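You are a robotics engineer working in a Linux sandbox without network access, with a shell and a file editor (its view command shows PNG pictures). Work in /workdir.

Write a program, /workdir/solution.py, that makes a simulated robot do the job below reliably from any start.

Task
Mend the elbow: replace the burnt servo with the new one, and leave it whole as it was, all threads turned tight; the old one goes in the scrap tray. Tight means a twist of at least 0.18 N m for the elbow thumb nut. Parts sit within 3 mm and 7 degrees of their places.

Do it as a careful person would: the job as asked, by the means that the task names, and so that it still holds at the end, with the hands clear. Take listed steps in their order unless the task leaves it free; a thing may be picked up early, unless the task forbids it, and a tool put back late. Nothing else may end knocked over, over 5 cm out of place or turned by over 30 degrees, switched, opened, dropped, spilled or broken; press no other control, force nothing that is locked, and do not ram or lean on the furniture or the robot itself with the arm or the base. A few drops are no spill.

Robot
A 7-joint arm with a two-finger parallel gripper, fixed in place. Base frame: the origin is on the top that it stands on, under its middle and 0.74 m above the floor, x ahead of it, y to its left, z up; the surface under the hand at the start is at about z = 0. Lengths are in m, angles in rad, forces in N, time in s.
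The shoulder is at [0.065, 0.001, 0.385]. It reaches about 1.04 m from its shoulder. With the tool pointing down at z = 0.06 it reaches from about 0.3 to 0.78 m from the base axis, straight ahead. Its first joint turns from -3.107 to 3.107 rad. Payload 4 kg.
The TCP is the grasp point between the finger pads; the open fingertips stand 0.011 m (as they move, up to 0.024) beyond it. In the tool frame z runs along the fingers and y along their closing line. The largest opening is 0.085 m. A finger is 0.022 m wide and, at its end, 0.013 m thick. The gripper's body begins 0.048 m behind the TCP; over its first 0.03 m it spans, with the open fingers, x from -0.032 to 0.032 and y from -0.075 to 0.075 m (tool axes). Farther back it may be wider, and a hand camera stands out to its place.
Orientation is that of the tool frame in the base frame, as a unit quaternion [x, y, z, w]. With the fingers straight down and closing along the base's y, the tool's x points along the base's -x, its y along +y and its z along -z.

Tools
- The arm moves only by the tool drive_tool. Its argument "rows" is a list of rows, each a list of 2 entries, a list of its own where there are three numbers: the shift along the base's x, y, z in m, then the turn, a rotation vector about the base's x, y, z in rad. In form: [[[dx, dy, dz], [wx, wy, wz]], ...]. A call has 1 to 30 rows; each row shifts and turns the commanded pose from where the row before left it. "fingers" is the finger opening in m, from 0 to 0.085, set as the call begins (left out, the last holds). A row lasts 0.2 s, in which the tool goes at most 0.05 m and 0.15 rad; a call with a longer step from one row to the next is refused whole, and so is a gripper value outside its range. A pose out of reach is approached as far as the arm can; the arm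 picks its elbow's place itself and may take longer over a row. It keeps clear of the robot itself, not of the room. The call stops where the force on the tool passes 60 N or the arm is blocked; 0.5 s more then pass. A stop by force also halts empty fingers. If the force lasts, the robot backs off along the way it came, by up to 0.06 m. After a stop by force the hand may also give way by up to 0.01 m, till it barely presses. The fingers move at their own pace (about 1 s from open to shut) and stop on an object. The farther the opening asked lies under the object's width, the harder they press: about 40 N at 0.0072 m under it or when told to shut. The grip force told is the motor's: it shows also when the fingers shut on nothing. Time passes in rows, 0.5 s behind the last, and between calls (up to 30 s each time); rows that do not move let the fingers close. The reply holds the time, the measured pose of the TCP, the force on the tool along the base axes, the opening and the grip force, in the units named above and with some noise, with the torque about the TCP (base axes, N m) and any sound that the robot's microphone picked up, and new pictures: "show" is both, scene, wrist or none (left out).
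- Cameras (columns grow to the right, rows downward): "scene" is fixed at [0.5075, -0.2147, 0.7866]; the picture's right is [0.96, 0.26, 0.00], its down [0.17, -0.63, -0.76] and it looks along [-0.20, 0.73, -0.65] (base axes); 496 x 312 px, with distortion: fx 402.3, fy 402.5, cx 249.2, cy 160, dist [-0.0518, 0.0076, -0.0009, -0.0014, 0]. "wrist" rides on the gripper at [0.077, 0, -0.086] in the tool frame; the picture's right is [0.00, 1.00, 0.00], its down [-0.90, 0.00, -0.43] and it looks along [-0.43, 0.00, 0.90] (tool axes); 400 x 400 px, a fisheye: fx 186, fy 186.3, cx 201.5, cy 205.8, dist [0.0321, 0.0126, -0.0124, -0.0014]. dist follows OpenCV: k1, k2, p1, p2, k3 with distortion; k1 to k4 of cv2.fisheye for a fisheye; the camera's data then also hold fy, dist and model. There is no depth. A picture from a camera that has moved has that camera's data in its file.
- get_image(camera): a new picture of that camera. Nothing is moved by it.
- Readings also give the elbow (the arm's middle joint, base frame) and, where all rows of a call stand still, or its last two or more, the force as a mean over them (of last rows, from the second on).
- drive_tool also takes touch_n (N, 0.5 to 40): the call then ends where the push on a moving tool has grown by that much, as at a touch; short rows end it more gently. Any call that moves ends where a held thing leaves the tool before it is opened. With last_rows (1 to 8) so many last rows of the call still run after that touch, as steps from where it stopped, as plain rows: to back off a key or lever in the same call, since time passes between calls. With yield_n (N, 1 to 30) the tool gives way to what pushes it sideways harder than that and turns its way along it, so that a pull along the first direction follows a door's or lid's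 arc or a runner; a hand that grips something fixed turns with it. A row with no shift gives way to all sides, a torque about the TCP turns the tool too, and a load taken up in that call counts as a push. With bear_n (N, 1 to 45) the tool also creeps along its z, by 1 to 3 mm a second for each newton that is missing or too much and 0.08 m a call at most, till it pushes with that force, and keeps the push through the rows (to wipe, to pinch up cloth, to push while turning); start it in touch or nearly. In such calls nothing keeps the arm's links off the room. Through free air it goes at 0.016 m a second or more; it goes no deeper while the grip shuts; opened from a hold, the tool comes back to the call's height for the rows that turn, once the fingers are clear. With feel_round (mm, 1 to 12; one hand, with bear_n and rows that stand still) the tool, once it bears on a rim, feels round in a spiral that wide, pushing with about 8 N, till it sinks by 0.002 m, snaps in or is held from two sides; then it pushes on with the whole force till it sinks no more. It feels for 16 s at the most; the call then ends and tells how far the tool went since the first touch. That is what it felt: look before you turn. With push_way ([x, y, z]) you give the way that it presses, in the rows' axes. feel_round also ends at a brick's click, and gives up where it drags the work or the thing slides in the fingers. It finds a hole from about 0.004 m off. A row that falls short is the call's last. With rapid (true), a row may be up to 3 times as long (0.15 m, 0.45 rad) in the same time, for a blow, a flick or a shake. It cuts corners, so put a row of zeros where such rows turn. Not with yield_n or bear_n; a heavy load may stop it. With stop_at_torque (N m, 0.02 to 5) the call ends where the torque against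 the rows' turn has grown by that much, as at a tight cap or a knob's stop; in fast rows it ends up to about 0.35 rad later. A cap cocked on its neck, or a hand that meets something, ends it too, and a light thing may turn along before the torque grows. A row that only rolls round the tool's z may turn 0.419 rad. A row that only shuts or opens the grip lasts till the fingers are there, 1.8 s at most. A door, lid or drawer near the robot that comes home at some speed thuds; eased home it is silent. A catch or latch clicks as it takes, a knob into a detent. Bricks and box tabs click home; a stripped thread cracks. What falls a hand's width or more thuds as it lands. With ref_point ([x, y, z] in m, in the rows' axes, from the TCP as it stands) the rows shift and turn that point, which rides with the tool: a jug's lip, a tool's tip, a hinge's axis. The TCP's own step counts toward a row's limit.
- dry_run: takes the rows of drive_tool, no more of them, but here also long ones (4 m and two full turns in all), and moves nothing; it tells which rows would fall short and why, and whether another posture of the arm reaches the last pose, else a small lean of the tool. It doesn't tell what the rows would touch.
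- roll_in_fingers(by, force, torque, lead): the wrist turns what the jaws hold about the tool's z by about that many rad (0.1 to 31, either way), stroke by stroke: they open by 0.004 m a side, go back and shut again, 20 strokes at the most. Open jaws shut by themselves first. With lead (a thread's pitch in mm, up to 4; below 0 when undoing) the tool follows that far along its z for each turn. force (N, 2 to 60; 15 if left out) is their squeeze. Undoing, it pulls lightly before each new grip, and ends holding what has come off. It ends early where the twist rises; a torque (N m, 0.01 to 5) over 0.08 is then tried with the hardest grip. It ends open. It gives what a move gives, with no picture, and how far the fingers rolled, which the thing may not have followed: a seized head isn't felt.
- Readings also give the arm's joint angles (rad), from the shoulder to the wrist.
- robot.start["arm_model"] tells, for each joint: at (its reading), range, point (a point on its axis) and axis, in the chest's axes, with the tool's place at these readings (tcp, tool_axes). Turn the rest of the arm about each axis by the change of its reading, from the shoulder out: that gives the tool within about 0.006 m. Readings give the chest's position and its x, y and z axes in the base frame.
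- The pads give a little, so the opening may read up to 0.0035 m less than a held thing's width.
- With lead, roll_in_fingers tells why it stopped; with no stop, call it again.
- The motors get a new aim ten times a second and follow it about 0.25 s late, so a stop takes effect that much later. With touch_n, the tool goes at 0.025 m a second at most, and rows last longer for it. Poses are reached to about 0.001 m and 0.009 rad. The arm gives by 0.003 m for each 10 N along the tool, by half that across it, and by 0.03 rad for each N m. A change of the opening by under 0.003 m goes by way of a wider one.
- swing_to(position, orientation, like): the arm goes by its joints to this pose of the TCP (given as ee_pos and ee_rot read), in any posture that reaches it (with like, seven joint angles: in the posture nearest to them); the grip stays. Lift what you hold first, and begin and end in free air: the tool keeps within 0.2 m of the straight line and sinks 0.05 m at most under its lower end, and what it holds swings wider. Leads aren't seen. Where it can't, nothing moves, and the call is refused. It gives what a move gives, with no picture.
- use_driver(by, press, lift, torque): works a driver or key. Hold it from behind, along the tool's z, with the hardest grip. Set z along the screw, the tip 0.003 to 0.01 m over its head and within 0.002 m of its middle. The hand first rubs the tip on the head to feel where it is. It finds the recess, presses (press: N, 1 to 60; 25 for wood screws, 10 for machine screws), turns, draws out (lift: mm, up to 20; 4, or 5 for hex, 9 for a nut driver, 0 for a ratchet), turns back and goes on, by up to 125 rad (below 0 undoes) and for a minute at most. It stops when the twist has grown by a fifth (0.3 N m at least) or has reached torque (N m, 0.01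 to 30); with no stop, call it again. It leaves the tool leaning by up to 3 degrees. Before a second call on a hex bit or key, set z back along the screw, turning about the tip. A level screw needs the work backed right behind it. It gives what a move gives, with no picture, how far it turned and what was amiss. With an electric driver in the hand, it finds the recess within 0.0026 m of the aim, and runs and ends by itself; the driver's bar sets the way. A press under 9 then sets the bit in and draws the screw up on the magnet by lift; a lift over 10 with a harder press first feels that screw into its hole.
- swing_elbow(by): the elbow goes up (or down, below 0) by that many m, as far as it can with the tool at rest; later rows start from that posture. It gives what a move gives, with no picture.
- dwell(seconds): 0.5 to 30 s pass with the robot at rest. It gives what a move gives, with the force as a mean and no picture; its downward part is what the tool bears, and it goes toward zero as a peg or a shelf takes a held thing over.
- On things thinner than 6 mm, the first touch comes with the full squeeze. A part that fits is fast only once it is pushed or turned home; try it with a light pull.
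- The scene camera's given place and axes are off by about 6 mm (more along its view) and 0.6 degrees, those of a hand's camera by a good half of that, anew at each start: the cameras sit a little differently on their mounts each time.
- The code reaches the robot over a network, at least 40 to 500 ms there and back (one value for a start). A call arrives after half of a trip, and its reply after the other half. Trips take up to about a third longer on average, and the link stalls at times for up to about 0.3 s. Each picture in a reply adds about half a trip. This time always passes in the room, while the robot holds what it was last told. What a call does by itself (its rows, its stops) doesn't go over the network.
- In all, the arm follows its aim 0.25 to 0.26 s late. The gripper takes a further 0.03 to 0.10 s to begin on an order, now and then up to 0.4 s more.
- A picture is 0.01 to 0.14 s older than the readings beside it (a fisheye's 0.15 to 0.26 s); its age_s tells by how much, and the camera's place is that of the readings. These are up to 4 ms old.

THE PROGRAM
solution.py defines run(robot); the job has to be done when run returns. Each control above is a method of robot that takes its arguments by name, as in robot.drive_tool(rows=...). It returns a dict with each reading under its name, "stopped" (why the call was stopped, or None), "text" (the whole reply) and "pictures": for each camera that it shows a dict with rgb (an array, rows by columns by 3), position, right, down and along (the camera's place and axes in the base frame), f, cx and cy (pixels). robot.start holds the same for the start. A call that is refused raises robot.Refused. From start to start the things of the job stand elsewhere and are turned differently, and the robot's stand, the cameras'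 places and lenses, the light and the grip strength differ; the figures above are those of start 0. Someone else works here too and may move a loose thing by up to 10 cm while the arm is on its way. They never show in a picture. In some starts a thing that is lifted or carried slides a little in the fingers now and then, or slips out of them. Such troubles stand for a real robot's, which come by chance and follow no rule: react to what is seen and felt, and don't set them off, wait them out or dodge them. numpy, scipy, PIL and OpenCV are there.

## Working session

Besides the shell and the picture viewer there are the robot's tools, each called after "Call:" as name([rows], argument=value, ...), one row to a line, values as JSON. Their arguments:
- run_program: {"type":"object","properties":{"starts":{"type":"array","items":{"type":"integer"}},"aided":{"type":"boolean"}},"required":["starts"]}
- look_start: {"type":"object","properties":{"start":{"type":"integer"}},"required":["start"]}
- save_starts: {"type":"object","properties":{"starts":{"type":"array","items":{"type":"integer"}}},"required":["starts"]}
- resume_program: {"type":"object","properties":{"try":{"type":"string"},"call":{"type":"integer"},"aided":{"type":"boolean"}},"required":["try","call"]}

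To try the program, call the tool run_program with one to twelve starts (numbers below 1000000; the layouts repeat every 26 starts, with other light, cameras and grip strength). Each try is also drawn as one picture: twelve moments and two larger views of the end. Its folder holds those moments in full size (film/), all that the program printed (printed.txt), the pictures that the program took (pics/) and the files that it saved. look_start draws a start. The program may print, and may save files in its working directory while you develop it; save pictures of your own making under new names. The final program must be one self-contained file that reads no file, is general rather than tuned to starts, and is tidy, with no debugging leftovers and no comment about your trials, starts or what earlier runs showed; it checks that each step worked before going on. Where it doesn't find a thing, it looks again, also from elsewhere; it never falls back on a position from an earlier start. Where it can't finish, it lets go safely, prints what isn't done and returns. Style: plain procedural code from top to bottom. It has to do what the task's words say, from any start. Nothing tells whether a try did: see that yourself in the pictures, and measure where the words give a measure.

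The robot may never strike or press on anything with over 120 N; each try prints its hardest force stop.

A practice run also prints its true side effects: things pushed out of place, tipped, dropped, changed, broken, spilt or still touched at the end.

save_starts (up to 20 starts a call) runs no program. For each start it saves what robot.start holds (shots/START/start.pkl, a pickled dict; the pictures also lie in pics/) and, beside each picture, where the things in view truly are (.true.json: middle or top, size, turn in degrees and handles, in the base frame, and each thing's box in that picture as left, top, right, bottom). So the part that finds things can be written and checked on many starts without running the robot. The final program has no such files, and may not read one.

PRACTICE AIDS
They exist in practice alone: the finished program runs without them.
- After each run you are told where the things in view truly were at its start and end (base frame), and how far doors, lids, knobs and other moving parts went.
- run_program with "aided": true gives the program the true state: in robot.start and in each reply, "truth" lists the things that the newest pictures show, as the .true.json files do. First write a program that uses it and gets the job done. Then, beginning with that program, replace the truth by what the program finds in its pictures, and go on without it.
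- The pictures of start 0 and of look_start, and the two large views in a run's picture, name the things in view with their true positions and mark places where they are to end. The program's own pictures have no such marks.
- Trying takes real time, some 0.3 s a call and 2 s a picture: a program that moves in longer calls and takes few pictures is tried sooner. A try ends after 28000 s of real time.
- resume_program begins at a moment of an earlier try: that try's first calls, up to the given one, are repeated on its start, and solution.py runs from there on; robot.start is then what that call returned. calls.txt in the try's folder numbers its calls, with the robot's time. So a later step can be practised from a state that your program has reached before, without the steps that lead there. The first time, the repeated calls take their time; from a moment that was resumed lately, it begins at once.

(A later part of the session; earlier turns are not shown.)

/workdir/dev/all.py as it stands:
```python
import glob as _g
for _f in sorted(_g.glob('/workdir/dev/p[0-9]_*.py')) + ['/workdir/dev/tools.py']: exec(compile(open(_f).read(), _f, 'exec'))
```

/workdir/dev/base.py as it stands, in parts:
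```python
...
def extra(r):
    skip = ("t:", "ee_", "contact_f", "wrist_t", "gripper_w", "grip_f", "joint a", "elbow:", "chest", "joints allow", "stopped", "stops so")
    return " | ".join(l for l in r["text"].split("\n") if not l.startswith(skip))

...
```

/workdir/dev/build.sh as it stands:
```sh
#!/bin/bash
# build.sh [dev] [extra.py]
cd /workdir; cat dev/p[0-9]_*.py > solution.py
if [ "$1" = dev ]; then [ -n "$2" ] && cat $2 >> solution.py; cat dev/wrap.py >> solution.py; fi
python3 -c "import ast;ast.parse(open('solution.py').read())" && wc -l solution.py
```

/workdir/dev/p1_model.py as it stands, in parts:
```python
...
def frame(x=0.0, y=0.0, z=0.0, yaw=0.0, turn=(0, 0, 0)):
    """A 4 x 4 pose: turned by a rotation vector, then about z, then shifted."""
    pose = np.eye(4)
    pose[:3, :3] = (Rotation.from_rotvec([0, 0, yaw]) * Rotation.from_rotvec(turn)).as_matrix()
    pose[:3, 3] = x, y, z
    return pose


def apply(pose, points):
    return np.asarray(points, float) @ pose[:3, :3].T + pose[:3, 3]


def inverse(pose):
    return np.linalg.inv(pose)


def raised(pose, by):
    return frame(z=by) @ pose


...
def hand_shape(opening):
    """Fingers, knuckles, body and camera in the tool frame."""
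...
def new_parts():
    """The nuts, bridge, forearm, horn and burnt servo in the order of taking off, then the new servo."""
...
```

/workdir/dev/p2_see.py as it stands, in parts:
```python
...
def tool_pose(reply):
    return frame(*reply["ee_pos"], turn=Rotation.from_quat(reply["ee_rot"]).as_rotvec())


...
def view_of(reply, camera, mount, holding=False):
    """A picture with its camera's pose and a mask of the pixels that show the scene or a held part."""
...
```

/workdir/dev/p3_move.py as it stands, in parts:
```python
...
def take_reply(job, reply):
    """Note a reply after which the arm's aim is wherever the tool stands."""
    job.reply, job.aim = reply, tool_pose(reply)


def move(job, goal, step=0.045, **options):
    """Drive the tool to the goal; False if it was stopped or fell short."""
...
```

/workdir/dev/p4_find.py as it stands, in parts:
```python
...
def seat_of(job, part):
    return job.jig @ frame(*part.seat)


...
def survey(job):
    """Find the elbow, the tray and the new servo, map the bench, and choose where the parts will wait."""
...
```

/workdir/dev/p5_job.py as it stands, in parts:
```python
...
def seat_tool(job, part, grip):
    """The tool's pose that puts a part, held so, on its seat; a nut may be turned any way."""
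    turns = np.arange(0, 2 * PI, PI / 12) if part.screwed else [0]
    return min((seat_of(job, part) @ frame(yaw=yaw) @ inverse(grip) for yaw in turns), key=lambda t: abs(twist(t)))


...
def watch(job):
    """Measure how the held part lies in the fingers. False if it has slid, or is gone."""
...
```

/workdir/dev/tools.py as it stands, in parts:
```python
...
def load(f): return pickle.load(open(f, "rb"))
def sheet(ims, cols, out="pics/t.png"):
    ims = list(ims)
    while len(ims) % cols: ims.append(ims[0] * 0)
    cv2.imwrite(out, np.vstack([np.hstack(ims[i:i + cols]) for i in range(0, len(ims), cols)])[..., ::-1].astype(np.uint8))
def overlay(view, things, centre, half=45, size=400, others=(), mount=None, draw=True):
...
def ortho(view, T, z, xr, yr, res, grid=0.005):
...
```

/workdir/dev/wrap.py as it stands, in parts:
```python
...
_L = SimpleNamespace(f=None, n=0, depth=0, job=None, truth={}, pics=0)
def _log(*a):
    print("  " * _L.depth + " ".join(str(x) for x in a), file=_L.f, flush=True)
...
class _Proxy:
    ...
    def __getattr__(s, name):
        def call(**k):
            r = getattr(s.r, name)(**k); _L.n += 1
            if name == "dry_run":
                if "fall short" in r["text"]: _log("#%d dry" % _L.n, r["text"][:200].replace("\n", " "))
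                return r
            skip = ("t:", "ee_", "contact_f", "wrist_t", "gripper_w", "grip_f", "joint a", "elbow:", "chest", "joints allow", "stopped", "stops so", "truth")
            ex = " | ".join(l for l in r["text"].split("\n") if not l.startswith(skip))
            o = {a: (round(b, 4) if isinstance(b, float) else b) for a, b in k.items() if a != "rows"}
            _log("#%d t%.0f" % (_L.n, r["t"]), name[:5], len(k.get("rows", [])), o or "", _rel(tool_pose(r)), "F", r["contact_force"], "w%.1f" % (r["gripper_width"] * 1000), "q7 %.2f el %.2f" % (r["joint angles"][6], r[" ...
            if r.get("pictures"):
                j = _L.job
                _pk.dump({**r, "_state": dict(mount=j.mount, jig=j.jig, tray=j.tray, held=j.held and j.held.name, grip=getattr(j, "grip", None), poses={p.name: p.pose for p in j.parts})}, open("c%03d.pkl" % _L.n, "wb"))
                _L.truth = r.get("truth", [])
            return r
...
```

```bash
cd /workdir && sed -n '170,186p' runs/014_start6/calls.txt | cut -c1-200; awk '/> put_on horn/,/> put_on forearm/' runs/014_start5/log.txt | tail -3 | cut -c1-250; ls runs/014_start6/*.pkl | tr '\n' ' ' | sed 's#runs/014_start6/##g'
cat > dev/tmpview.py <<'E'
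exec(open('dev/all.py').read())
ims=[]
for s,cs in ((6,None),(5,None)):
    log=open(f'runs/014_start{s}/log.txt').read().split('\n')
    i=[k for k,l in enumerate(log) if '> put_on horn' in l][0]
    n=int([l for l in log[:i] if '#' in l][-1].split('#')[1].split()[0])
    r=load(f'runs/014_start{s}/c{n:03d}.pkl'); st=r['_state']
    v=view_of(r,'wrist',st['mount'])
    ims.append(overlay(v,[],apply(st['jig'],[0,0,.06]),half=25,size=500,draw=False))
    i=[k for k,l in enumerate(log) if '> pick_up horn' in l][1]
    n=int([l for l in log[i:] if "'show'" in l][1].split('#')[1].split()[0])
    r=load(f'runs/014_start{s}/c{n:03d}.pkl'); st=r['_state']
    v=view_of(r,'wrist',st['mount'])
    ims.append(overlay(v,[],apply(st['poses']['horn'],[0,0,.012]),half=30,size=500,draw=False))
sheet(ims,2)
E
python3 dev/tmpview.py
```

```text
170 694.2 s drive_tool
171 696.6 s drive_tool
172 697.5 s drive_tool
173 699.2 s drive_tool
174 700.1 s drive_tool
175 701.9 s drive_tool
176 703.4 s drive_tool
177 704.9 s drive_tool
178 707.0 s drive_tool
179 707.9 s drive_tool
180 709.7 s drive_tool
181 710.6 s drive_tool
182 711.4 s drive_tool
183 713.0 s drive_tool
184 726.5 s drive_tool
185 727.8 s drive_tool
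186 729.6 s drive_tool
  #366 t1048 drive 1 {'show': 'wrist'} (0.1 -1.1 135.4 y170.5 t0.5) F [0.5, -0.4, 0.0] w44.9 q7 0.54 el 0.68  
  < confirm horn True (-0.1 -0.3 59.1 y-1.0 t0.1) TRUE (1.2 -0.4 58.9 y-3.7 t0.1) tilt 0 shares [0.66]
> put_on forearm
c002.pkl c004.pkl c006.pkl c008.pkl c010.pkl c012.pkl c014.pkl c024.pkl c027.pkl c032.pkl c036.pkl c040.pkl c045.pkl c048.pkl c053.pkl c058.pkl c062.pkl c067.pkl c070.pkl c072.pkl c077.pkl c081.pkl c086.pkl c089.pkl c091.pkl c096.pkl c100.pkl c105.pkl c108.pkl c110.pkl c115.pkl c119.pkl c125.pkl c128.pkl c130.pkl c135.pkl c140.pkl c146.pkl c149.pkl c151.pkl c156.pkl c163.pkl c169.pkl c172.pkl c174.pkl c179.pkl c187.pkl c193.pkl c197.pkl c202.pkl c205.pkl c207.pkl c212.pkl c220.pkl c232.pkl c236.pkl c241.pkl c244.pkl c246.pkl c251.pkl c259.pkl c267.pkl c270.pkl c275.pkl c278.pkl c280.pkl c285.pkl c294.pkl c300.pkl c303.pkl c305.pkl c310.pkl c317.pkl c322.pkl c325.pkl c327.pkl c332.pkl c339.pkl c344.pkl c347.pkl c349.pkl c354.pkl c364.pkl c369.pkl c372.pkl c374.pkl c379.pkl c388.pkl survey.pkl 
```

View /workdir/pics/t.png

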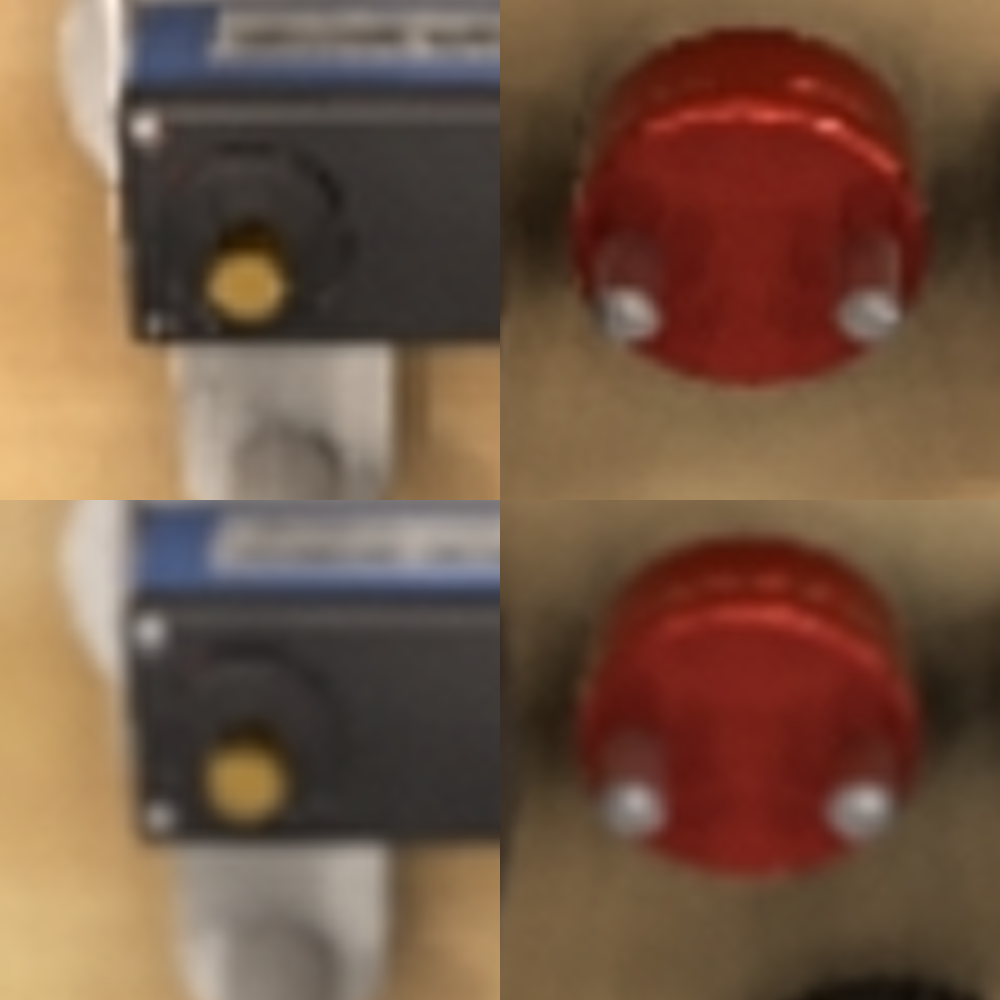

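```bash
cd /workdir && cat > dev/mkresume.py <<'E'
"""mkresume.py RUN CALL body.py -> dev/extra.py : state of RUN at picture CALL, embedded, + body (defines run)"""
import sys, pickle, zlib, base64
import numpy as np
run, call, body = sys.argv[1], int(sys.argv[2]), sys.argv[3]
sv = pickle.load(open(f"/workdir/runs/{sys.argv[4] if len(sys.argv) > 4 else run}/survey.pkl", "rb"))
st = pickle.load(open(f"/workdir/runs/{run}/c{call:03d}.pkl", "rb"))["_state"]
st.update(margin=sv["margin"].astype(np.float16), unknown=sv["unknown"].astype(np.float16), spots={p.name: p.spot for p in sv["parts"]})
blob = base64.b64encode(zlib.compress(pickle.dumps(st))).decode()
open("/workdir/dev/extra.py", "w").write(f'''
_BLOB = "{blob}"
def resumed(robot, n={call}):
    import pickle, zlib, base64
    st = pickle.loads(zlib.decompress(base64.b64decode(_BLOB)))
    job = SimpleNamespace(robot=robot, parts=new_parts(), mount=st["mount"], jig=st["jig"], tray=st["tray"], held=None, grip=st["grip"],
                          margin=st["margin"].astype(float), unknown=st["unknown"].astype(float).round(3))
    for p in job.parts:
        p.pose, p.spot = st["poses"][p.name], st["spots"][p.name]
        if p.name == st["held"]: job.held = p
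    take_reply(job, robot.start)
    job.width = st.get("width") or robot.start["gripper_width"]
    _L.job, _L.n = job, n
    return job
''' + open(body).read())
E
sed -i 's/grip=getattr(j, "grip", None),/grip=getattr(j, "grip", None), width=getattr(j, "width", None),/' dev/wrap.py
cat > dev/x1.py <<'E'
def run(robot):
    job = resumed(robot)
    part = job.held
    watch(job)
    tool = seat_tool(job, part, job.grip)
    def where():
        return (inverse(seat_of(job, part)) @ tool_pose(job.reply) @ job.grip)[:3, 3] * 1000
    rng = np.random.default_rng(0)
    move(job, raised(tool, 0.012), step=0.004)
    for k in range(45):
        off = rng.uniform(-0.0012, 0.0012, 2)
        t = frame(*off) @ tool
        move(job, raised(t, 0.011), step=0.004)
        job.aim = raised(t, 0.011)
        move(job, raised(t, 0.0082), step=0.001)
        a = where()
        move(job, raised(t, 0.001), step=0.001, touch_n=3)
        b = where()
        _log("PECK", np.round(off * 1000, 2), np.round(a, 2), np.round(b, 2), "IN" if b[2] < 5.5 else "")
        move(job, raised(job.aim, tool[2, 3] + 0.011 - job.aim[2, 3]), step=0.004)
        if k % 15 == 14: watch(job)
E
python3 dev/mkresume.py 014_start6 179 dev/x1.py && dev/build.sh dev dev/extra.py
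```

```text
1261 solution.py
```

Call:
resume_program(try="014_start6", call=179, aided=true)

```text
start 6: the program ran to its end; ended at 903 s after 185 calls; force stops 0; side effects: el horn is still touched; picture: runs/015_start6/film.png
truly, at the start (base frame, m): new servo middle [0.501, -0.275, 0.022], turned 76.0 degrees; forearm link middle [0.535, -0.146, 0.083], turned 0.0 degrees; bearing bridge middle [0.47, -0.146, 0.089], turned 0.0 degrees; elbow thumb nut middle [0.47, -0.196, 0.102], turned 0.0 degrees; elbow thumb nut middle [0.47, -0.096, 0.102], turned 0.0 degrees; burnt servo middle [0.459, -0.146, 0.044], turned 0.0 degrees; scrap top [0.758, -0.041, 0.004], turned -31.0 degrees; elbow leaflet middle [0.452, 0.191, 0.133], turned 4.0 degrees
truly, at the end (base frame, m): new servo middle [0.459, -0.146, 0.044], turned 0.0 degrees; servo horn middle [0.469, -0.145, 0.081], turned -1.0 degrees; forearm link middle [0.346, -0.277, 0.012], turned 1.0 degrees; bearing bridge middle [0.54, -0.016, 0.005], turned 90.0 degrees; elbow thumb nut middle [0.589, -0.276, 0.008], turned -180.0 degrees; elbow thumb nut middle [0.47, 0.035, 0.008], turned 89.0 degrees; burnt servo middle [0.753, -0.039, 0.026], turned 149.0 degrees; scrap top [0.758, -0.041, 0.004], turned -31.0 degrees; scrap tray middle [0.758, -0.041, 0.018], turned -31.0 degrees; elbow leaflet middle [0.452, 0.191, 0.133], turned 4.0 degrees
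calls 364 cpu 4
```

```bash
cd /workdir; grep -E 'PECK|watch' runs/015_start6/log.txt | cut -c1-200
```

```text
< watch True grip [-1.3 -0.5 26.3] [ 0.4 -0.1] (1.8 -1.5 76.9 y0.6 t0.7) TRUE (2.4 -1.4 76.9 y-0.1 t0.1) tilt 1 shares [0.8] 0.82
PECK [ 0.33 -0.55] [-1.25  0.17  8.55] [-0.95 -0.19  8.45] 
PECK [-1.1  -1.16] [-0.45 -0.69  8.55] [-0.65 -0.88  8.55] 
PECK [0.75 0.99] [-0.09  0.57  8.54] [0.01 0.47 8.54] 
PECK [0.26 0.55] [0.15 0.61 8.05] [0.35 0.61 8.05] 
PECK [0.1  1.04] [0.35 0.61 8.35] [0.55 0.61 8.35] 
PECK [ 0.76 -1.19] [ 0.25 -0.19  9.25] [0.55 0.01 8.45] 
PECK [ 0.86 -1.12] [ 1.26 -1.74  8.74] [ 1.26 -1.79  8.64] 
PECK [ 0.55 -0.78] [ 0.25 -1.23  8.75] [ 0.05 -1.19  8.65] 
PECK [0.87 0.1 ] [0.95 1.37 8.15] [1.35 1.07 7.85] 
PECK [-0.48 -0.19] [-1.09 -0.74  8.44] [-0.59 -1.19  8.84] 
PECK [-1.13 -0.9 ] [-1.25 -0.23  8.25] [-1.15 -0.43  8.25] 
PECK [0.41 0.35] [-0.54  0.46  8.44] [-0.24  0.41  8.34] 
PECK [ 0.28 -0.28] [ 0.36 -0.34  8.44] [ 0.46 -0.54  8.54] 
PECK [1.19 1.15] [1.46 1.42 7.95] [1.41 2.03 7.85] 
PECK [0.45 0.36] [ 0.95 -0.35  8.04] [ 0.95 -0.25  8.04] 
< watch True grip [-1.3 -0.4 26.3] [ 0.4 -0.1] (0.7 -0.5 70.0 y0.4 t0.4) TRUE (1.4 -0.4 70.9 y-0.1 t0.1) tilt 0 shares [0.67] 0.7
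PECK [ 0.45 -0.27] [ 0.04 -0.21  9.46] [-0.26  0.09  8.26] 
PECK [-0.88  0.53] [-0.3  -0.45  8.45] [-0.75 -0.4   8.46] 
PECK [ 0.06 -0.46] [ 0.9  -0.45  8.65] [ 0.25 -0.06  8.35] 
PECK [-0.03  0.93] [-0.25  0.64  8.55] [-0.05  0.69  8.05] 
PECK [ 1.04 -0.34] [1.4  0.09 8.65] [ 2.5  -0.61  8.05] 
PECK [ 0.17 -0.43] [-1.3   0.15  8.16] [-1.46  0.25  8.16] 
PECK [ 0.23 -0.39] [ 0.96 -1.31  9.14] [ 0.86 -1.46  9.14] 
PECK [-0.26  0.94] [-0.05  0.9   8.26] [0.25 0.9  8.16] 
PECK [-0.65  0.3 ] [-1.3  -0.06  8.15] [-1.5   0.24  8.05] 
PECK [-1.   0.8] [-0.8   0.84  8.55] [-0.9   0.74  8.55] 
PECK [ 0.69 -0.63] [ 0.3  -0.31  8.35] [ 0.7  -0.61  8.45] 
PECK [ 0.9  -1.06] [ 1.8  -1.41  8.45] [ 1.9  -1.41  8.45] 
PECK [-0.39 -0.84] [-1.05 -0.34  8.96] [-0.5  -0.14  8.76] 
PECK [-0.12  0.71] [-0.45  0.69  8.25] [-1.    0.44  8.15] 
PECK [-0.65 -1.08] [ 0.35 -1.36  8.94] [ 0.09 -1.61  8.85] 
< watch True grip [-1.2 -0.5 26.3] [ 0.4 -0.2] (-0.5 -0.6 69.7 y0.4 t0.2) TRUE (0.4 -1.4 69.9 y-1.1 t0.1) tilt 0 shares [0.74] 0.76
PECK [-0.23 -0.72] [-0.4  -0.83  8.26] [-0.75 -0.73  8.27] 
PECK [-0.98  0.19] [-0.63 -0.22  9.16] [-0.54 -0.22  8.56] 
PECK [-0.48  0.41] [0.15 1.33 8.28] [0.25 1.08 8.28] 
PECK [-0.72  1.06] [-0.79  0.13  8.17] [-1.19  0.39  8.17] 
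PECK [-0.32 -0.95] [ 0.2  -0.88  8.66] [ 0.31 -0.88  8.66] 
PECK [0.31 1.03] [0.47 0.53 8.46] [0.57 0.48 8.26] 
PECK [-0.14  1.09] [-0.59  1.82  8.57] [-0.59  2.23  8.37] 
PECK [-0.   -0.18] [ 0.91 -0.28  8.06] [ 0.81 -0.28  8.06] 
PECK [0.29 1.19] [-0.35  0.73  8.17] [-0.05  0.58  8.17] 
PECK [ 1.08 -0.1 ] [0.21 0.38 8.67] [1.31 1.18 8.07] 
PECK [ 0.62 -0.01] [ 0.56 -0.49  8.26] [ 0.46 -0.49  8.26] 
PECK [0.07 0.69] [0.01 0.03 8.67] [-0.29 -0.16  8.67] 
PECK [-0.2   0.56] [0.46 0.32 8.46] [0.31 0.37 8.46] 
PECK [0.51 1.04] [0.62 0.66 8.36] [1.02 0.72 8.26] 
PECK [-0.92  0.55] [-1.    0.79  8.28] [-0.6   0.79  8.18] 
< watch True grip [-1.2 -0.3 25.9] [ 0.4 -0.3] (-1.1 0.8 70.4 y0.0 t0.4) TRUE (-0.6 0.6 70.9 y-1.1 t0.1) tilt 0 shares [0.79] 0.79
```

```bash
cd /workdir && for s in 6 5; do awk '/> take_off horn/,/> put_down horn/' runs/014_start$s/log.txt | cut -c1-200; done; sed -n 1,16p runs/015_start6/log.txt | cut -c1-250; grep -n -B3 -A25 'def fit\|def insert\|fit horn\|"horn"' runs/011_start6/solution.py | sed -n 1,80p
```

```text
> take_off horn
  > pick_up horn
    #102 t579 drive 1 {'fingers': 0.045} (-138.3 -130.0 75.7 y-179.4 t0.5) F [0.5, -0.4, 0.2] w45.0 q7 0.72 el 0.69  mean force: [-0.09, -0.04, -0.01]
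    #103 t581 drive 2  (-138.4 -131.9 144.7 y-179.3 t0.6) F [0.1, 1.1, -0.5] w45.0 q7 0.73 el 0.73  
    #104 t584 drive 13  (-0.3 -1.4 144.3 y90.0 t0.1) F [0.1, 0.5, 0.1] w45.0 q7 -0.81 el 0.71  
    #105 t585 drive 1 {'show': 'wrist'} (-0.4 -1.5 144.5 y90.1 t0.0) F [1.1, -0.1, 0.0] w45.0 q7 -0.81 el 0.71  
    < confirm horn True (0.0 0.1 59.5 y-0.1 t0.0) TRUE (0.4 0.6 58.9 y-0.1 t0.1) tilt 0 shares [0.8]
    #106 t586 drive 1  (0.5 -1.2 120.4 y90.1 t0.1) F [0.6, 0.4, -0.6] w45.0 q7 -0.78 el 0.69  
    #107 t588 drive 9 {'touch_n': 4} (-0.6 0.2 84.7 y90.1 t0.1) F [0.7, -0.4, 0.7] w45.0 q7 -0.74 el 0.67  
    #108 t589 drive 1 {'show': 'wrist'} (-0.5 0.2 85.2 y90.1 t0.0) F [-0.1, 0.5, 0.3] w45.0 q7 -0.74 el 0.67  
    < confirm horn True (-0.3 0.2 59.5 y-0.6 t0.1) TRUE (0.4 0.6 58.9 y-0.1 t0.1) tilt 0 shares [0.85]
    < confirm horn True (-0.3 0.3 59.4 y-1.2 t0.1) TRUE (0.4 0.6 58.9 y-0.1 t0.1) tilt 0 shares [0.82]
    #109 t591 drive 1 {'fingers': 0} (-0.3 0.2 85.2 y90.1 t0.0) F [1.2, 0.0, -0.1] w28.0 q7 -0.74 el 0.67  mean force: [0.18, -0.16, 0.08]
    #110 t591 drive 1 {'show': 'wrist'} (-0.3 0.2 85.2 y90.1 t0.0) F [0.7, 0.7, -0.2] w28.0 q7 -0.74 el 0.67  
    #111 t593 drive 6 {'touch_n': 15} (-0.0 -0.5 99.9 y90.1 t0.0) F [-0.3, -0.3, 0.3] w28.0 q7 -0.76 el 0.68  
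  < pick_up True grip [-0.1  0.5 26.2] [ 0.  -0.2] (-0.6 -0.5 73.8 y-1.3 t0.2)  shares [0.82] 0.83
  > put_down horn
> take_off horn
  > pick_up horn
    #101 t603 drive 1 {'fingers': 0.045} (131.1 131.1 74.3 y-179.9 t0.6) F [0.6, -0.4, -0.3] w44.7 q7 0.17 el 0.60  mean force: [-0.05, 0.01, 0.19]
    #102 t604 drive 2  (129.9 130.9 144.5 y-179.9 t0.7) F [-1.3, -0.7, 0.3] w44.7 q7 0.18 el 0.64  
    #103 t608 drive 13  (0.0 0.9 145.1 y89.8 t0.3) F [-0.9, -0.6, 0.6] w44.7 q7 -0.77 el 0.68  
    #104 t608 drive 1 {'show': 'wrist'} (-0.0 0.9 145.1 y89.8 t0.3) F [0.3, -0.2, -0.1] w44.7 q7 -0.77 el 0.68  
    < confirm horn True (-0.4 0.1 58.3 y0.3 t0.1) TRUE (0.5 0.4 58.9 y-0.7 t0.1) tilt 0 shares [0.75]
    #105 t609 drive 1  (-0.4 1.6 119.9 y89.8 t0.3) F [-0.6, -0.3, -0.1] w45.3 q7 -0.75 el 0.67  
    #106 t612 drive 9 {'touch_n': 4} (-1.0 1.4 83.9 y89.8 t0.3) F [0.5, -0.4, 0.5] w45.0 q7 -0.74 el 0.65  
    #107 t613 drive 1 {'show': 'wrist'} (-1.1 1.5 84.0 y89.8 t0.3) F [-0.5, -0.8, -0.5] w45.0 q7 -0.74 el 0.65  
    < confirm horn True (-0.4 -0.1 58.8 y0.5 t0.1) TRUE (0.5 0.4 58.9 y-0.7 t0.1) tilt 0 shares [0.89]
    < confirm horn True (-0.5 -0.1 58.8 y0.6 t0.1) TRUE (0.5 0.4 58.9 y-0.7 t0.1) tilt 0 shares [0.8]
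    #108 t614 drive 1 {'fingers': 0} (-0.4 1.4 84.3 y90.3 t0.4) F [0.9, -2.2, 0.0] w28.0 q7 -0.73 el 0.65  mean force: [0.44, -0.39, 0.49]
    #109 t615 drive 1 {'show': 'wrist'} (-0.4 1.4 84.3 y90.3 t0.4) F [1.2, -0.6, 0.9] w28.0 q7 -0.73 el 0.65  
    #110 t617 drive 6 {'touch_n': 15} (-0.2 0.8 99.1 y90.3 t0.3) F [-0.4, 0.1, -0.5] w28.0 q7 -0.74 el 0.65  
  < pick_up True grip [ 1.8  0.5 24.9] [-0.2 -0.2] (-0.6 -0.9 74.2 y-0.2 t0.1)  shares [0.8] 0.8
  > put_down horn
#180 t710 drive 1 {'show': 'wrist'} (2.7 -2.1 103.2 y179.5 t1.1) F [-0.1, -0.9, -0.1] w28.0 q7 0.33 el 0.69  
< watch True grip [-1.3 -0.5 26.3] [ 0.4 -0.1] (1.8 -1.5 76.9 y0.6 t0.7) TRUE (2.4 -1.4 76.9 y-0.1 t0.1) tilt 1 shares [0.8] 0.82
#181 t712 drive 2  (0.4 -0.1 97.1 y178.9 t0.3) F [0.0, -0.3, 0.6] w28.0 q7 0.32 el 0.69  
#182 t712 drive 1  (0.5 -1.7 95.6 y178.9 t0.3) F [-1.0, 0.3, 0.3] w28.0 q7 0.32 el 0.69  
#183 t714 drive 3  (-0.1 -0.4 93.8 y178.9 t0.3) F [0.0, 0.1, -0.1] w28.0 q7 0.32 el 0.69  
#184 t715 drive 8 {'touch_n': 3} (0.2 -0.7 93.7 y178.9 t0.3) F [-0.4, 0.6, 0.6] w28.0 q7 0.32 el 0.68 STOP stopped in row 3: the force on the tool changed by as much as was aske 
PECK [ 0.33 -0.55] [-1.25  0.17  8.55] [-0.95 -0.19  8.45] 
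#185 t716 drive 1  (-0.1 -0.7 95.9 y178.9 t0.3) F [0.1, 0.2, -0.4] w28.0 q7 0.32 el 0.69  
#186 t717 drive 1  (-0.6 -1.6 95.9 y178.9 t0.3) F [0.3, 0.1, 0.8] w28.0 q7 0.32 el 0.69  
#187 t718 drive 3  (0.7 -1.2 93.8 y178.9 t0.3) F [0.0, 0.4, 0.1] w28.0 q7 0.32 el 0.68  
#188 t719 drive 8 {'touch_n': 3} (0.5 -1.4 93.8 y178.8 t0.3) F [-1.2, 0.5, 0.2] w28.0 q7 0.32 el 0.68 STOP stopped in row 2: the force on the tool changed by as much as was aske 
PECK [-1.1  -1.16] [-0.45 -0.69  8.55] [-0.65 -0.88  8.55] 
#189 t720 drive 1  (0.4 -1.1 96.3 y178.9 t0.3) F [-0.2, -0.3, -0.3] w28.0 q7 0.32 el 0.69  
#190 t721 drive 1  (1.7 0.5 96.5 y178.9 t0.8) F [0.3, -0.6, -0.7] w28.0 q7 0.33 el 0.69  
#191 t722 drive 3  (0.9 -0.1 93.8 y178.9 t0.8) F [-0.9, -1.2, -0.2] w28.0 q7 0.33 el 0.68  
#192 t723 drive 8 {'touch_n': 3} (1.0 -0.2 93.8 y178.9 t0.8) F [-0.4, 1.0, 0.1] w28.0 q7 0.33 el 0.68 STOP stopped in row 3: the force on the tool changed by as much as was aske 
90-    go(robot, p)
91-    print("   play", out)
92-
93:def fit(robot, xy, z, R, w, name, above=0.02, release=True):
94-    xy = o[:2] + xy
95-    go(robot, [*xy, 0.19], R)
96-    go(robot, [*xy, z + above], R)
97-    snap(robot, name + "_above")
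98-    go(robot, [*xy, z - 0.003], R, step=0.001, touch_n=4)
99-    print("fit", name, z, brief(S.r), extra(S.r))
100-    if S.p[2] > z + 0.002:
101-        sync(robot.drive_tool(rows=[[[0,0,0],[0,0,0]]] * 3, bear_n=8, feel_round=2))
102-        print("feel", name, brief(S.r), extra(S.r))
103-    snap(robot, name + "_in")
104-    if release:
105-        play(robot)
106-        go(robot, S.p - [0, 0, 0.004], step=0.001, touch_n=10)
107-        print("push", name, brief(S.r), extra(S.r))
108-        grip(robot, w)
109-        go(robot, [*xy, 0.14])
110-        r = snap(robot, name + "_done")
111-        print(tr(r, name[:3]))
112-
113-def run(robot):
114-    sync(robot.start)
115-    R = down(np.pi / 2)
116-    take(robot, [0.501, -0.275], 0.042, down(np.radians(76 + 90)), 0.062, "new")
117-    fit(robot, [-0.011, 0], 0.064, R, 0.062, "new", 0.025)
118:    take(robot, [0.27, -0.2655], 0.026, R, 0.044, "horn")
119:    fit(robot, [0, 0], 0.085, R, 0.044, "horn", 0.012)
120-    take(robot, [0.535, -0.015], 0.025, down(np.pi), 0.05, "forearm")
121-    fit(robot, [0.044, 0], 0.096, down(np.pi), 0.045, "forearm", 0.014)
122-    take(robot, [0.37, -0.001], 0.026, R, 0.042, "bridge")
123-    fit(robot, [0, 0], 0.110, R, 0.042, "bridge", 0.025)
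124-    take(robot, [0.389, -0.265], 0.026, down(np.pi), 0.044, "nut")
125-    fit(robot, [0, -0.05], 0.126, down(np.pi), 0.044, "nut", 0.014, False)
126-    for i in range(6):
127-        sync(robot.roll_in_fingers(by=8 if i == 0 else 31, force=15, torque=0.25, lead=1))
128-        print(brief(S.r), extra(S.r))
129-        r = snap(robot, f"n{i+2}")
130-        print(tr(r, "nut"))
131-        if "no stop" not in S.r["text"] and pose(S.r)[0][2] < 0.1205: break
132-        if i == 2: break
```

```bash
cd /workdir && cat > dev/x1.py <<'E'
def run(robot):
    job = resumed(robot)
    part = job.held
    watch(job)
    def where():
        return (inverse(seat_of(job, part)) @ tool_pose(job.reply) @ job.grip)[:3, 3] * 1000
    for yaw in (0, 3, 6, 9, 12, 15, 20, 25, 30, 40, 45, 50, 60, 70, 80, 90):
        tool = seat_of(job, part) @ frame(yaw=-np.radians(yaw)) @ inverse(job.grip)
        move(job, raised(tool, 0.014), step=0.004)
        for k in range(3):
            move(job, raised(tool, 0.011), step=0.004)
            move(job, raised(tool, 0.0085), step=0.001)
            a = where()
            move(job, raised(tool, -0.003), step=0.001, touch_n=4)
            b = where()
            if k == 2:
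                move(job, raised(job.aim, -0.003), step=0.001)
                _log("PRESS", np.round(where(), 2), job.reply["contact_force"], job.reply["wrist_torque"])
            _log("PECK", yaw, np.round(a, 2), np.round(b, 2), "IN" if b[2] < 5.5 else "")
            move(job, raised(job.aim, tool[2, 3] + 0.011 - job.aim[2, 3]), step=0.004)
    watch(job)
E
python3 dev/mkresume.py 014_start6 179 dev/x1.py && dev/build.sh dev dev/extra.py
```

```text
1261 solution.py
```

Call:
resume_program(try="014_start6", call=179, aided=true)

```text
start 6: the program ran to its end; ended at 1033 s after 226 calls; force stops 0; side effects: el horn is still touched; picture: runs/016_start6/film.png
truly, at the start (base frame, m): new servo middle [0.501, -0.275, 0.022], turned 76.0 degrees; forearm link middle [0.535, -0.146, 0.083], turned 0.0 degrees; bearing bridge middle [0.47, -0.146, 0.089], turned 0.0 degrees; elbow thumb nut middle [0.47, -0.196, 0.102], turned 0.0 degrees; elbow thumb nut middle [0.47, -0.096, 0.102], turned 0.0 degrees; burnt servo middle [0.459, -0.146, 0.044], turned 0.0 degrees; scrap top [0.758, -0.041, 0.004], turned -31.0 degrees; elbow leaflet middle [0.452, 0.191, 0.133], turned 4.0 degrees
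truly, at the end (base frame, m): new servo middle [0.459, -0.146, 0.044], turned 0.0 degrees; servo horn middle [0.468, -0.146, 0.081], turned -91.0 degrees; forearm link middle [0.346, -0.277, 0.012], turned 1.0 degrees; bearing bridge middle [0.54, -0.016, 0.005], turned 90.0 degrees; elbow thumb nut middle [0.589, -0.276, 0.008], turned -180.0 degrees; elbow thumb nut middle [0.47, 0.035, 0.008], turned 89.0 degrees; burnt servo middle [0.753, -0.039, 0.026], turned 149.0 degrees; scrap top [0.758, -0.041, 0.004], turned -31.0 degrees; scrap tray middle [0.758, -0.041, 0.018], turned -31.0 degrees; elbow leaflet middle [0.452, 0.191, 0.133], turned 4.0 degrees
calls 405 cpu 3
```

```bash
cd /workdir; grep -E 'PECK|watch|PRESS' runs/016_start6/log.txt | cut -c1-200
```

```text
< watch True grip [-1.3 -0.4 26.5] [ 0.4 -0.1] (1.8 -1.5 76.8 y0.7 t0.7) TRUE (2.4 -1.4 76.9 y-0.1 t0.1) tilt 1 shares [0.7] 0.76
PECK 0 [-1.1   0.47  9.38] [-1.4   0.97  7.88] 
PECK 0 [1.05 0.2  8.97] [0.95 0.35 7.97] 
PRESS [-0.81 -0.87  8.07] [-2.0, 1.0, 7.0] [-0.05, 0.0, -0.05]
PECK 0 [-1.61 -1.11  8.37] [-1.21 -1.11  7.87] 
PECK 3 [0.63 0.42 8.37] [0.63 0.37 8.27] 
PECK 3 [-0.32 -0.38  8.17] [-0.37 -0.78  8.07] 
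PRESS [1.13 0.91 6.86] [-1.6, 0.3, 4.6] [-0.31, 0.06, -0.06]
PECK 3 [0.13 0.82 7.97] [0.38 0.96 7.27] 
PECK 6 [ 0.36 -0.42  7.97] [1.11 0.17 6.77] 
PECK 6 [-0.94 -0.26  8.38] [-1.05 -0.31  5.57] 
PRESS [ 0.39 -0.57  6.17] [-1.4, 1.3, 3.9] [-0.21, -0.03, -0.03]
PECK 6 [-0.45 -0.96  8.47] [-0.45 -0.66  6.27] 
PECK 9 [ 0.23 -0.08  8.56] [0.73 0.52 6.07] 
PECK 9 [0.01 0.04 9.57] [-0.    0.25 -0.73] IN
PRESS [-0.07 -0.46  1.06] [0.6, 0.5, 0.0] [0.01, 0.02, 0.02]
PECK 9 [ 0.03 -1.17  8.26] [ 0.23 -0.26  4.96] IN
PECK 12 [-0.31  0.01  8.98] [-0.21 -0.18 -0.82] IN
PECK 12 [-0.29 -0.41  8.17] [ 0.4   0.7  -0.73] IN
PRESS [-0.53 -0.24 -0.93] [-0.8, 0.6, 7.3] [0.07, 0.05, 0.02]
PECK 12 [-0.64 -0.42  8.27] [-0.7  -0.1  -0.83] IN
PECK 15 [-0.75 -0.24  8.37] [ 0.24 -0.23 -0.73] IN
PECK 15 [-0.94 -0.43  8.77] [-0.35 -0.12 -0.73] IN
PRESS [ 0.21 -0.28 -0.73] [-1.0, 0.5, 7.2] [-0.01, 0.06, -0.01]
PECK 15 [0.46 0.17 7.97] [ 0.01 -0.28 -0.63] IN
PECK 20 [0.17 0.03 7.97] [ 0.46 -0.17 -0.54] IN
PECK 20 [-0.03  0.03  7.97] [-0.34  0.24 -0.83] IN
PRESS [ 0.47 -0.13 -0.82] [-1.4, 0.7, 7.5] [-0.02, 0.09, 0.0]
PECK 20 [-0.46  0.22  9.38] [ 0.23  0.03 -0.72] IN
PECK 25 [0.21 0.05 8.46] [-0.4  -0.44 -0.94] IN
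PECK 25 [-0.39  0.15  8.27] [ 0.62  0.61 -0.82] IN
PRESS [-0.49 -0.13 -0.83] [-1.5, 0.3, 7.4] [0.03, 0.09, 0.01]
PECK 25 [-0.59  0.76  8.27] [-0.79 -0.03 -0.73] IN
PECK 30 [ 1.4  -0.4   8.97] [ 0.59  0.21 -0.63] IN
PECK 30 [-0.3  -0.7   7.77] [ 0.49 -0.19 -0.93] IN
PRESS [-0.15 -0.1  -0.83] [-0.4, 1.0, 6.6] [0.03, 0.05, -0.05]
PECK 30 [-1.04  0.19  8.07] [-0.25 -0.1  -0.83] IN
PECK 40 [-0.21 -0.04  8.77] [-0.21 -0.13 -0.83] IN
PECK 40 [0.11 0.57 7.98] [ 0.15 -0.04 -0.63] IN
PRESS [-0.23 -0.05 -0.93] [-1.2, 0.4, 7.2] [0.02, 0.07, -0.02]
PECK 40 [0.11 0.47 8.86] [-0.4  -0.02 -0.84] IN
PECK 45 [0.36 0.56 8.57] [ 0.35  0.27 -0.83] IN
PECK 45 [-0.27  0.01  8.28] [-0.08  0.02 -0.82] IN
PRESS [ 0.45  0.17 -1.13] [-1.3, -1.0, 6.0] [-0.02, 0.07, 0.03]
PECK 45 [-0.04 -0.44  7.97] [ 0.25  0.17 -1.13] IN
PECK 50 [-0.32 -0.08  8.77] [ 0.07 -0.07 -0.83] IN
PECK 50 [-0.65 -0.59  8.16] [ 0.15  0.01 -0.94] IN
PRESS [ 0.35 -0.14 -0.83] [0.1, 0.2, 6.3] [0.04, 0.04, -0.02]
PECK 50 [-0.11  0.13  9.17] [ 0.18 -0.16 -0.83] IN
PECK 60 [-1.22 -0.16  7.78] [-0.23 -0.06 -0.72] IN
PECK 60 [-1.1  -0.3   9.07] [-0.68 -0.82  6.17] 
PRESS [ 0.46  0.75 -0.93] [-0.2, 1.9, 6.5] [0.02, 0.06, -0.01]
PECK 60 [0.44 1.5  8.87] [ 0.53  1.11 -0.83] IN
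PECK 70 [-0.17 -0.14  8.67] [-0.08  0.17 -0.73] IN
PECK 70 [-0.07 -0.24  8.17] [-0.63 -0.7   6.27] 
PRESS [ 0.86  0.45 -0.93] [-1.3, 2.8, 6.8] [0.06, 0.06, -0.02]
PECK 70 [ 0.04 -0.4   8.46] [ 0.74  0.51 -0.83] IN
PECK 80 [ 0.26 -0.24  7.88] [ 0.25 -0.13 -1.02] IN
PECK 80 [-0.36  0.47  9.37] [ 0.07  0.34 -0.83] IN
PRESS [ 0.09  0.09 -0.93] [0.6, 2.7, 9.0] [0.06, 0.01, -0.01]
PECK 80 [-1.18 -0.73  7.67] [-0.04  0.15 -0.83] IN
PECK 90 [-0.63 -0.47  9.27] [ 0.28 -0.44  5.37] IN
PECK 90 [-0.52  0.76  9.27] [-0.62 -0.43  6.17] 
PRESS [ 0.46  0.28 -0.73] [-0.8, -0.7, 6.4] [-0.02, 0.03, 0.02]
PECK 90 [ 0.39 -0.05  8.37] [ 0.18  0.46 -0.62] IN
< watch True grip [-1.3  0.4 26.2] [ 0.4 -0.2] (-1.8 0.2 70.0 y-90.1 t0.4) TRUE (-1.6 -0.4 70.9 y-91.1 t0.1) tilt 0 shares [0.81] 0.84
```

```bash
cd /workdir && ls runs/016_start6/film runs/014_start6/film; ls shots/6 shots/6/pics; cat > dev/tmpview.py <<'E'
exec(open('dev/all.py').read())
import glob
ims=[]
for f in sorted(glob.glob('runs/016_start6/film/*'))[:12]:
    im=cv2.imread(f)
    if im is None: continue
    print(f, im.shape)
E
python3 dev/tmpview.py
```

```text
runs/014_start6/film:
00_0s.png
01_16s.png
02_38s.png
03_201s.png
04_282s.png
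05_487s.png
06_574s.png
07_679s.png
08_806s.png
09_1009s.png
10_1239s.png
11_1430s.png

runs/016_start6/film:
00_708s.png
01_746s.png
02_746s.png
03_786s.png
04_828s.png
05_873s.png
06_873s.png
07_920s.png
08_970s.png
09_1021s.png
10_1021s.png
11_1033s.png
shots/6:
pics
start.pkl

shots/6/pics:
000_scene.json
000_scene.png
000_scene.true.json
000_wrist.json
000_wrist.png
000_wrist.true.json
runs/016_start6/film/00_708s.png (400, 640, 3)
runs/016_start6/film/01_746s.png (400, 640, 3)
runs/016_start6/film/02_746s.png (400, 640, 3)
runs/016_start6/film/03_786s.png (400, 640, 3)
runs/016_start6/film/04_828s.png (400, 640, 3)
runs/016_start6/film/05_873s.png (400, 640, 3)
runs/016_start6/film/06_873s.png (400, 640, 3)
runs/016_start6/film/07_920s.png (400, 640, 3)
runs/016_start6/film/08_970s.png (400, 640, 3)
runs/016_start6/film/09_1021s.png (400, 640, 3)
runs/016_start6/film/10_1021s.png (400, 640, 3)
runs/016_start6/film/11_1033s.png (400, 640, 3)
```

```bash
cd /workdir && cat > dev/tmpview.py <<'E'
exec(open('dev/all.py').read())
ims=[]
for f in ['00_708s','04_828s','08_970s','11_1033s']:
    im=cv2.imread(f'runs/016_start6/film/{f}.png')[...,::-1]
    ims.append(cv2.resize(im[170:330,220:380],(560,560),interpolation=cv2.INTER_CUBIC))
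r=load('runs/014_start6/c179.pkl')
ims.append(cv2.resize(r['pictures']['wrist']['rgb'],(560,560),interpolation=cv2.INTER_CUBIC))
v=view_of(r,'wrist',r['_state']['mount'])
ims.append(overlay(v,[([SimpleNamespace(**{**vars(p),'rims':'top foot'}) for p in hand_shape(r['gripper_width'])[:4]],v.tool)],apply(v.tool,[0,0,-0.01]),half=150,size=560))
sheet(ims,3)
E
python3 dev/tmpview.py
```

```text
(no output)
```

View /workdir/pics/t.png

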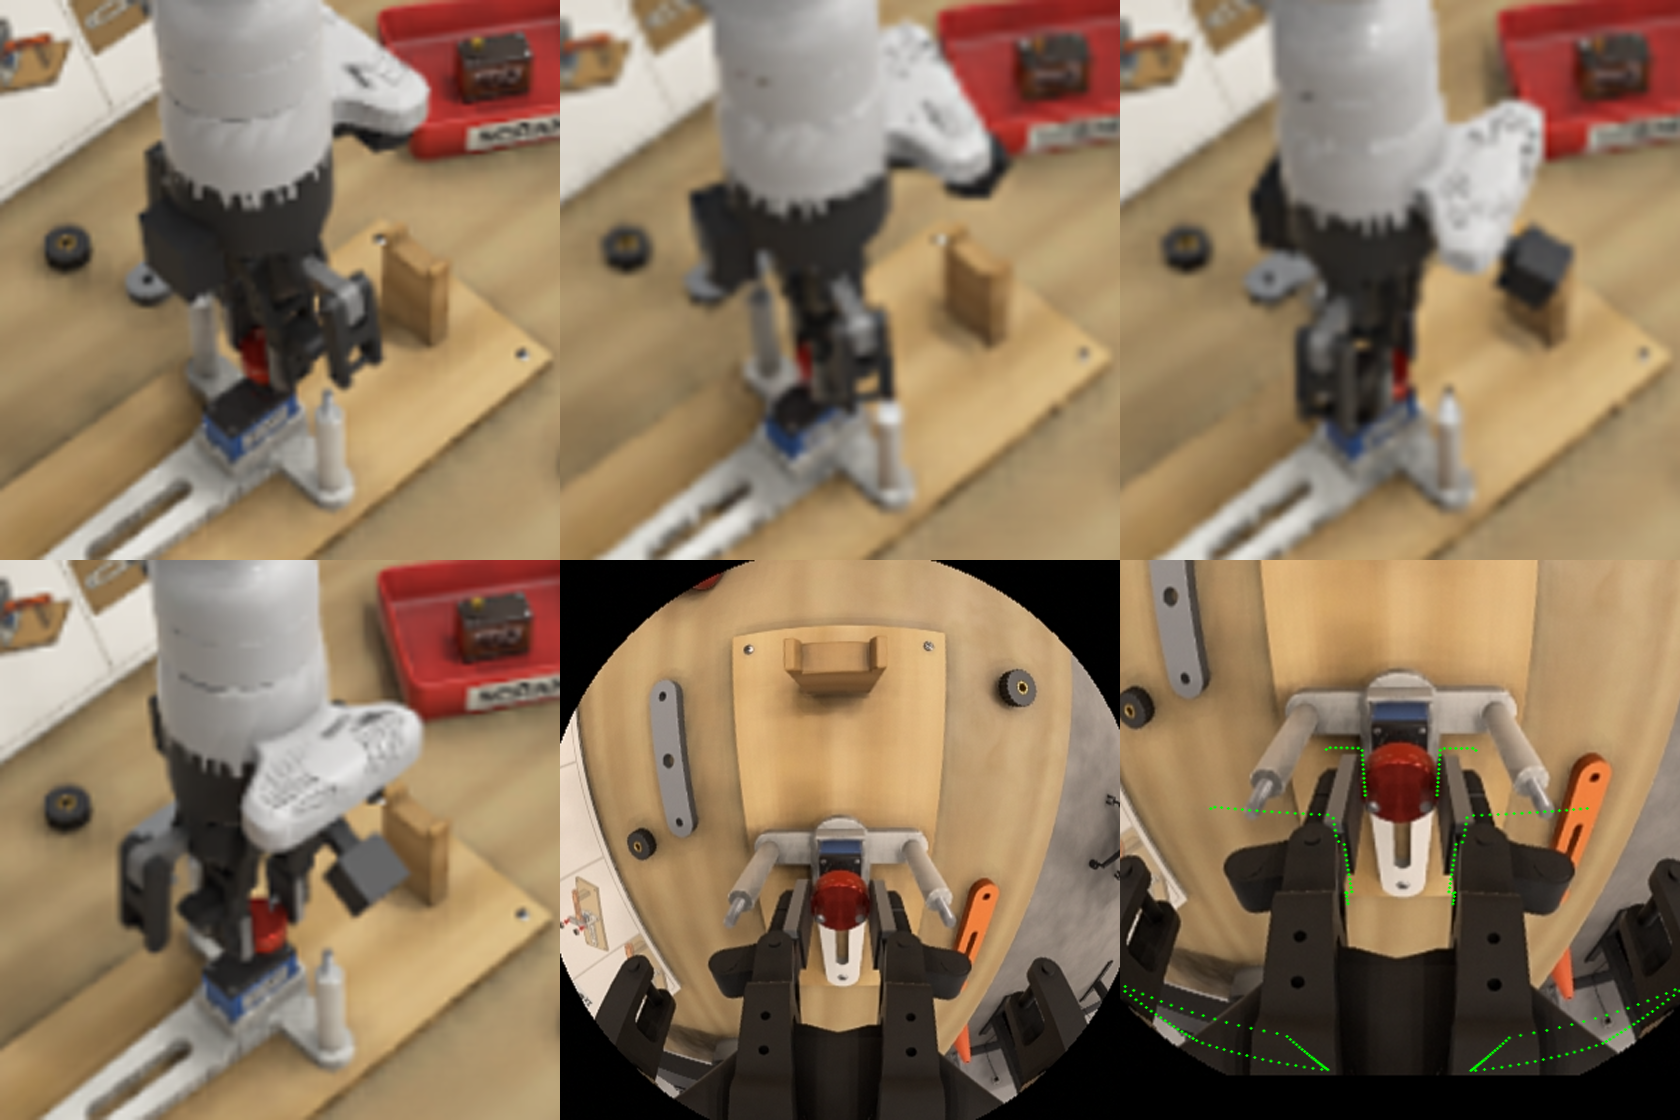

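```bash
cd /workdir && cat > dev/tmpview.py <<'E'
exec(open('dev/all.py').read())
import glob
best={}
for f in sorted(glob.glob('runs/014_start6/c*.pkl')):
    r=load(f); w=round(r['gripper_width']*1000/3)*3
    best.setdefault(w,f)
print(best)
ims=[]
for w in (27,45,63,84):
    if w not in best: continue
    r=load(best[w]); v=view_of(r,'wrist',load('runs/014_start6/c179.pkl')['_state']['mount'])
    T=v.tool@np.array([[0,0,1,0],[1,0,0,0],[0,1,0,0],[0,0,0,1.]])   # X=tool y, Y=tool z, Z=tool x
    im=ortho(v,T,0.006,(-0.1,0.1),(-0.06,0.04),0.00025,grid=0.005)
    ims.append(np.clip((im/255.)**0.6*255,0,255))
sheet(ims,2)
E
python3 dev/tmpview.py
```

```text
{84: 'runs/014_start6/c002.pkl', 45: 'runs/014_start6/c024.pkl', 27: 'runs/014_start6/c032.pkl', 42: 'runs/014_start6/c081.pkl', 60: 'runs/014_start6/c125.pkl', 63: 'runs/014_start6/c140.pkl'}
```

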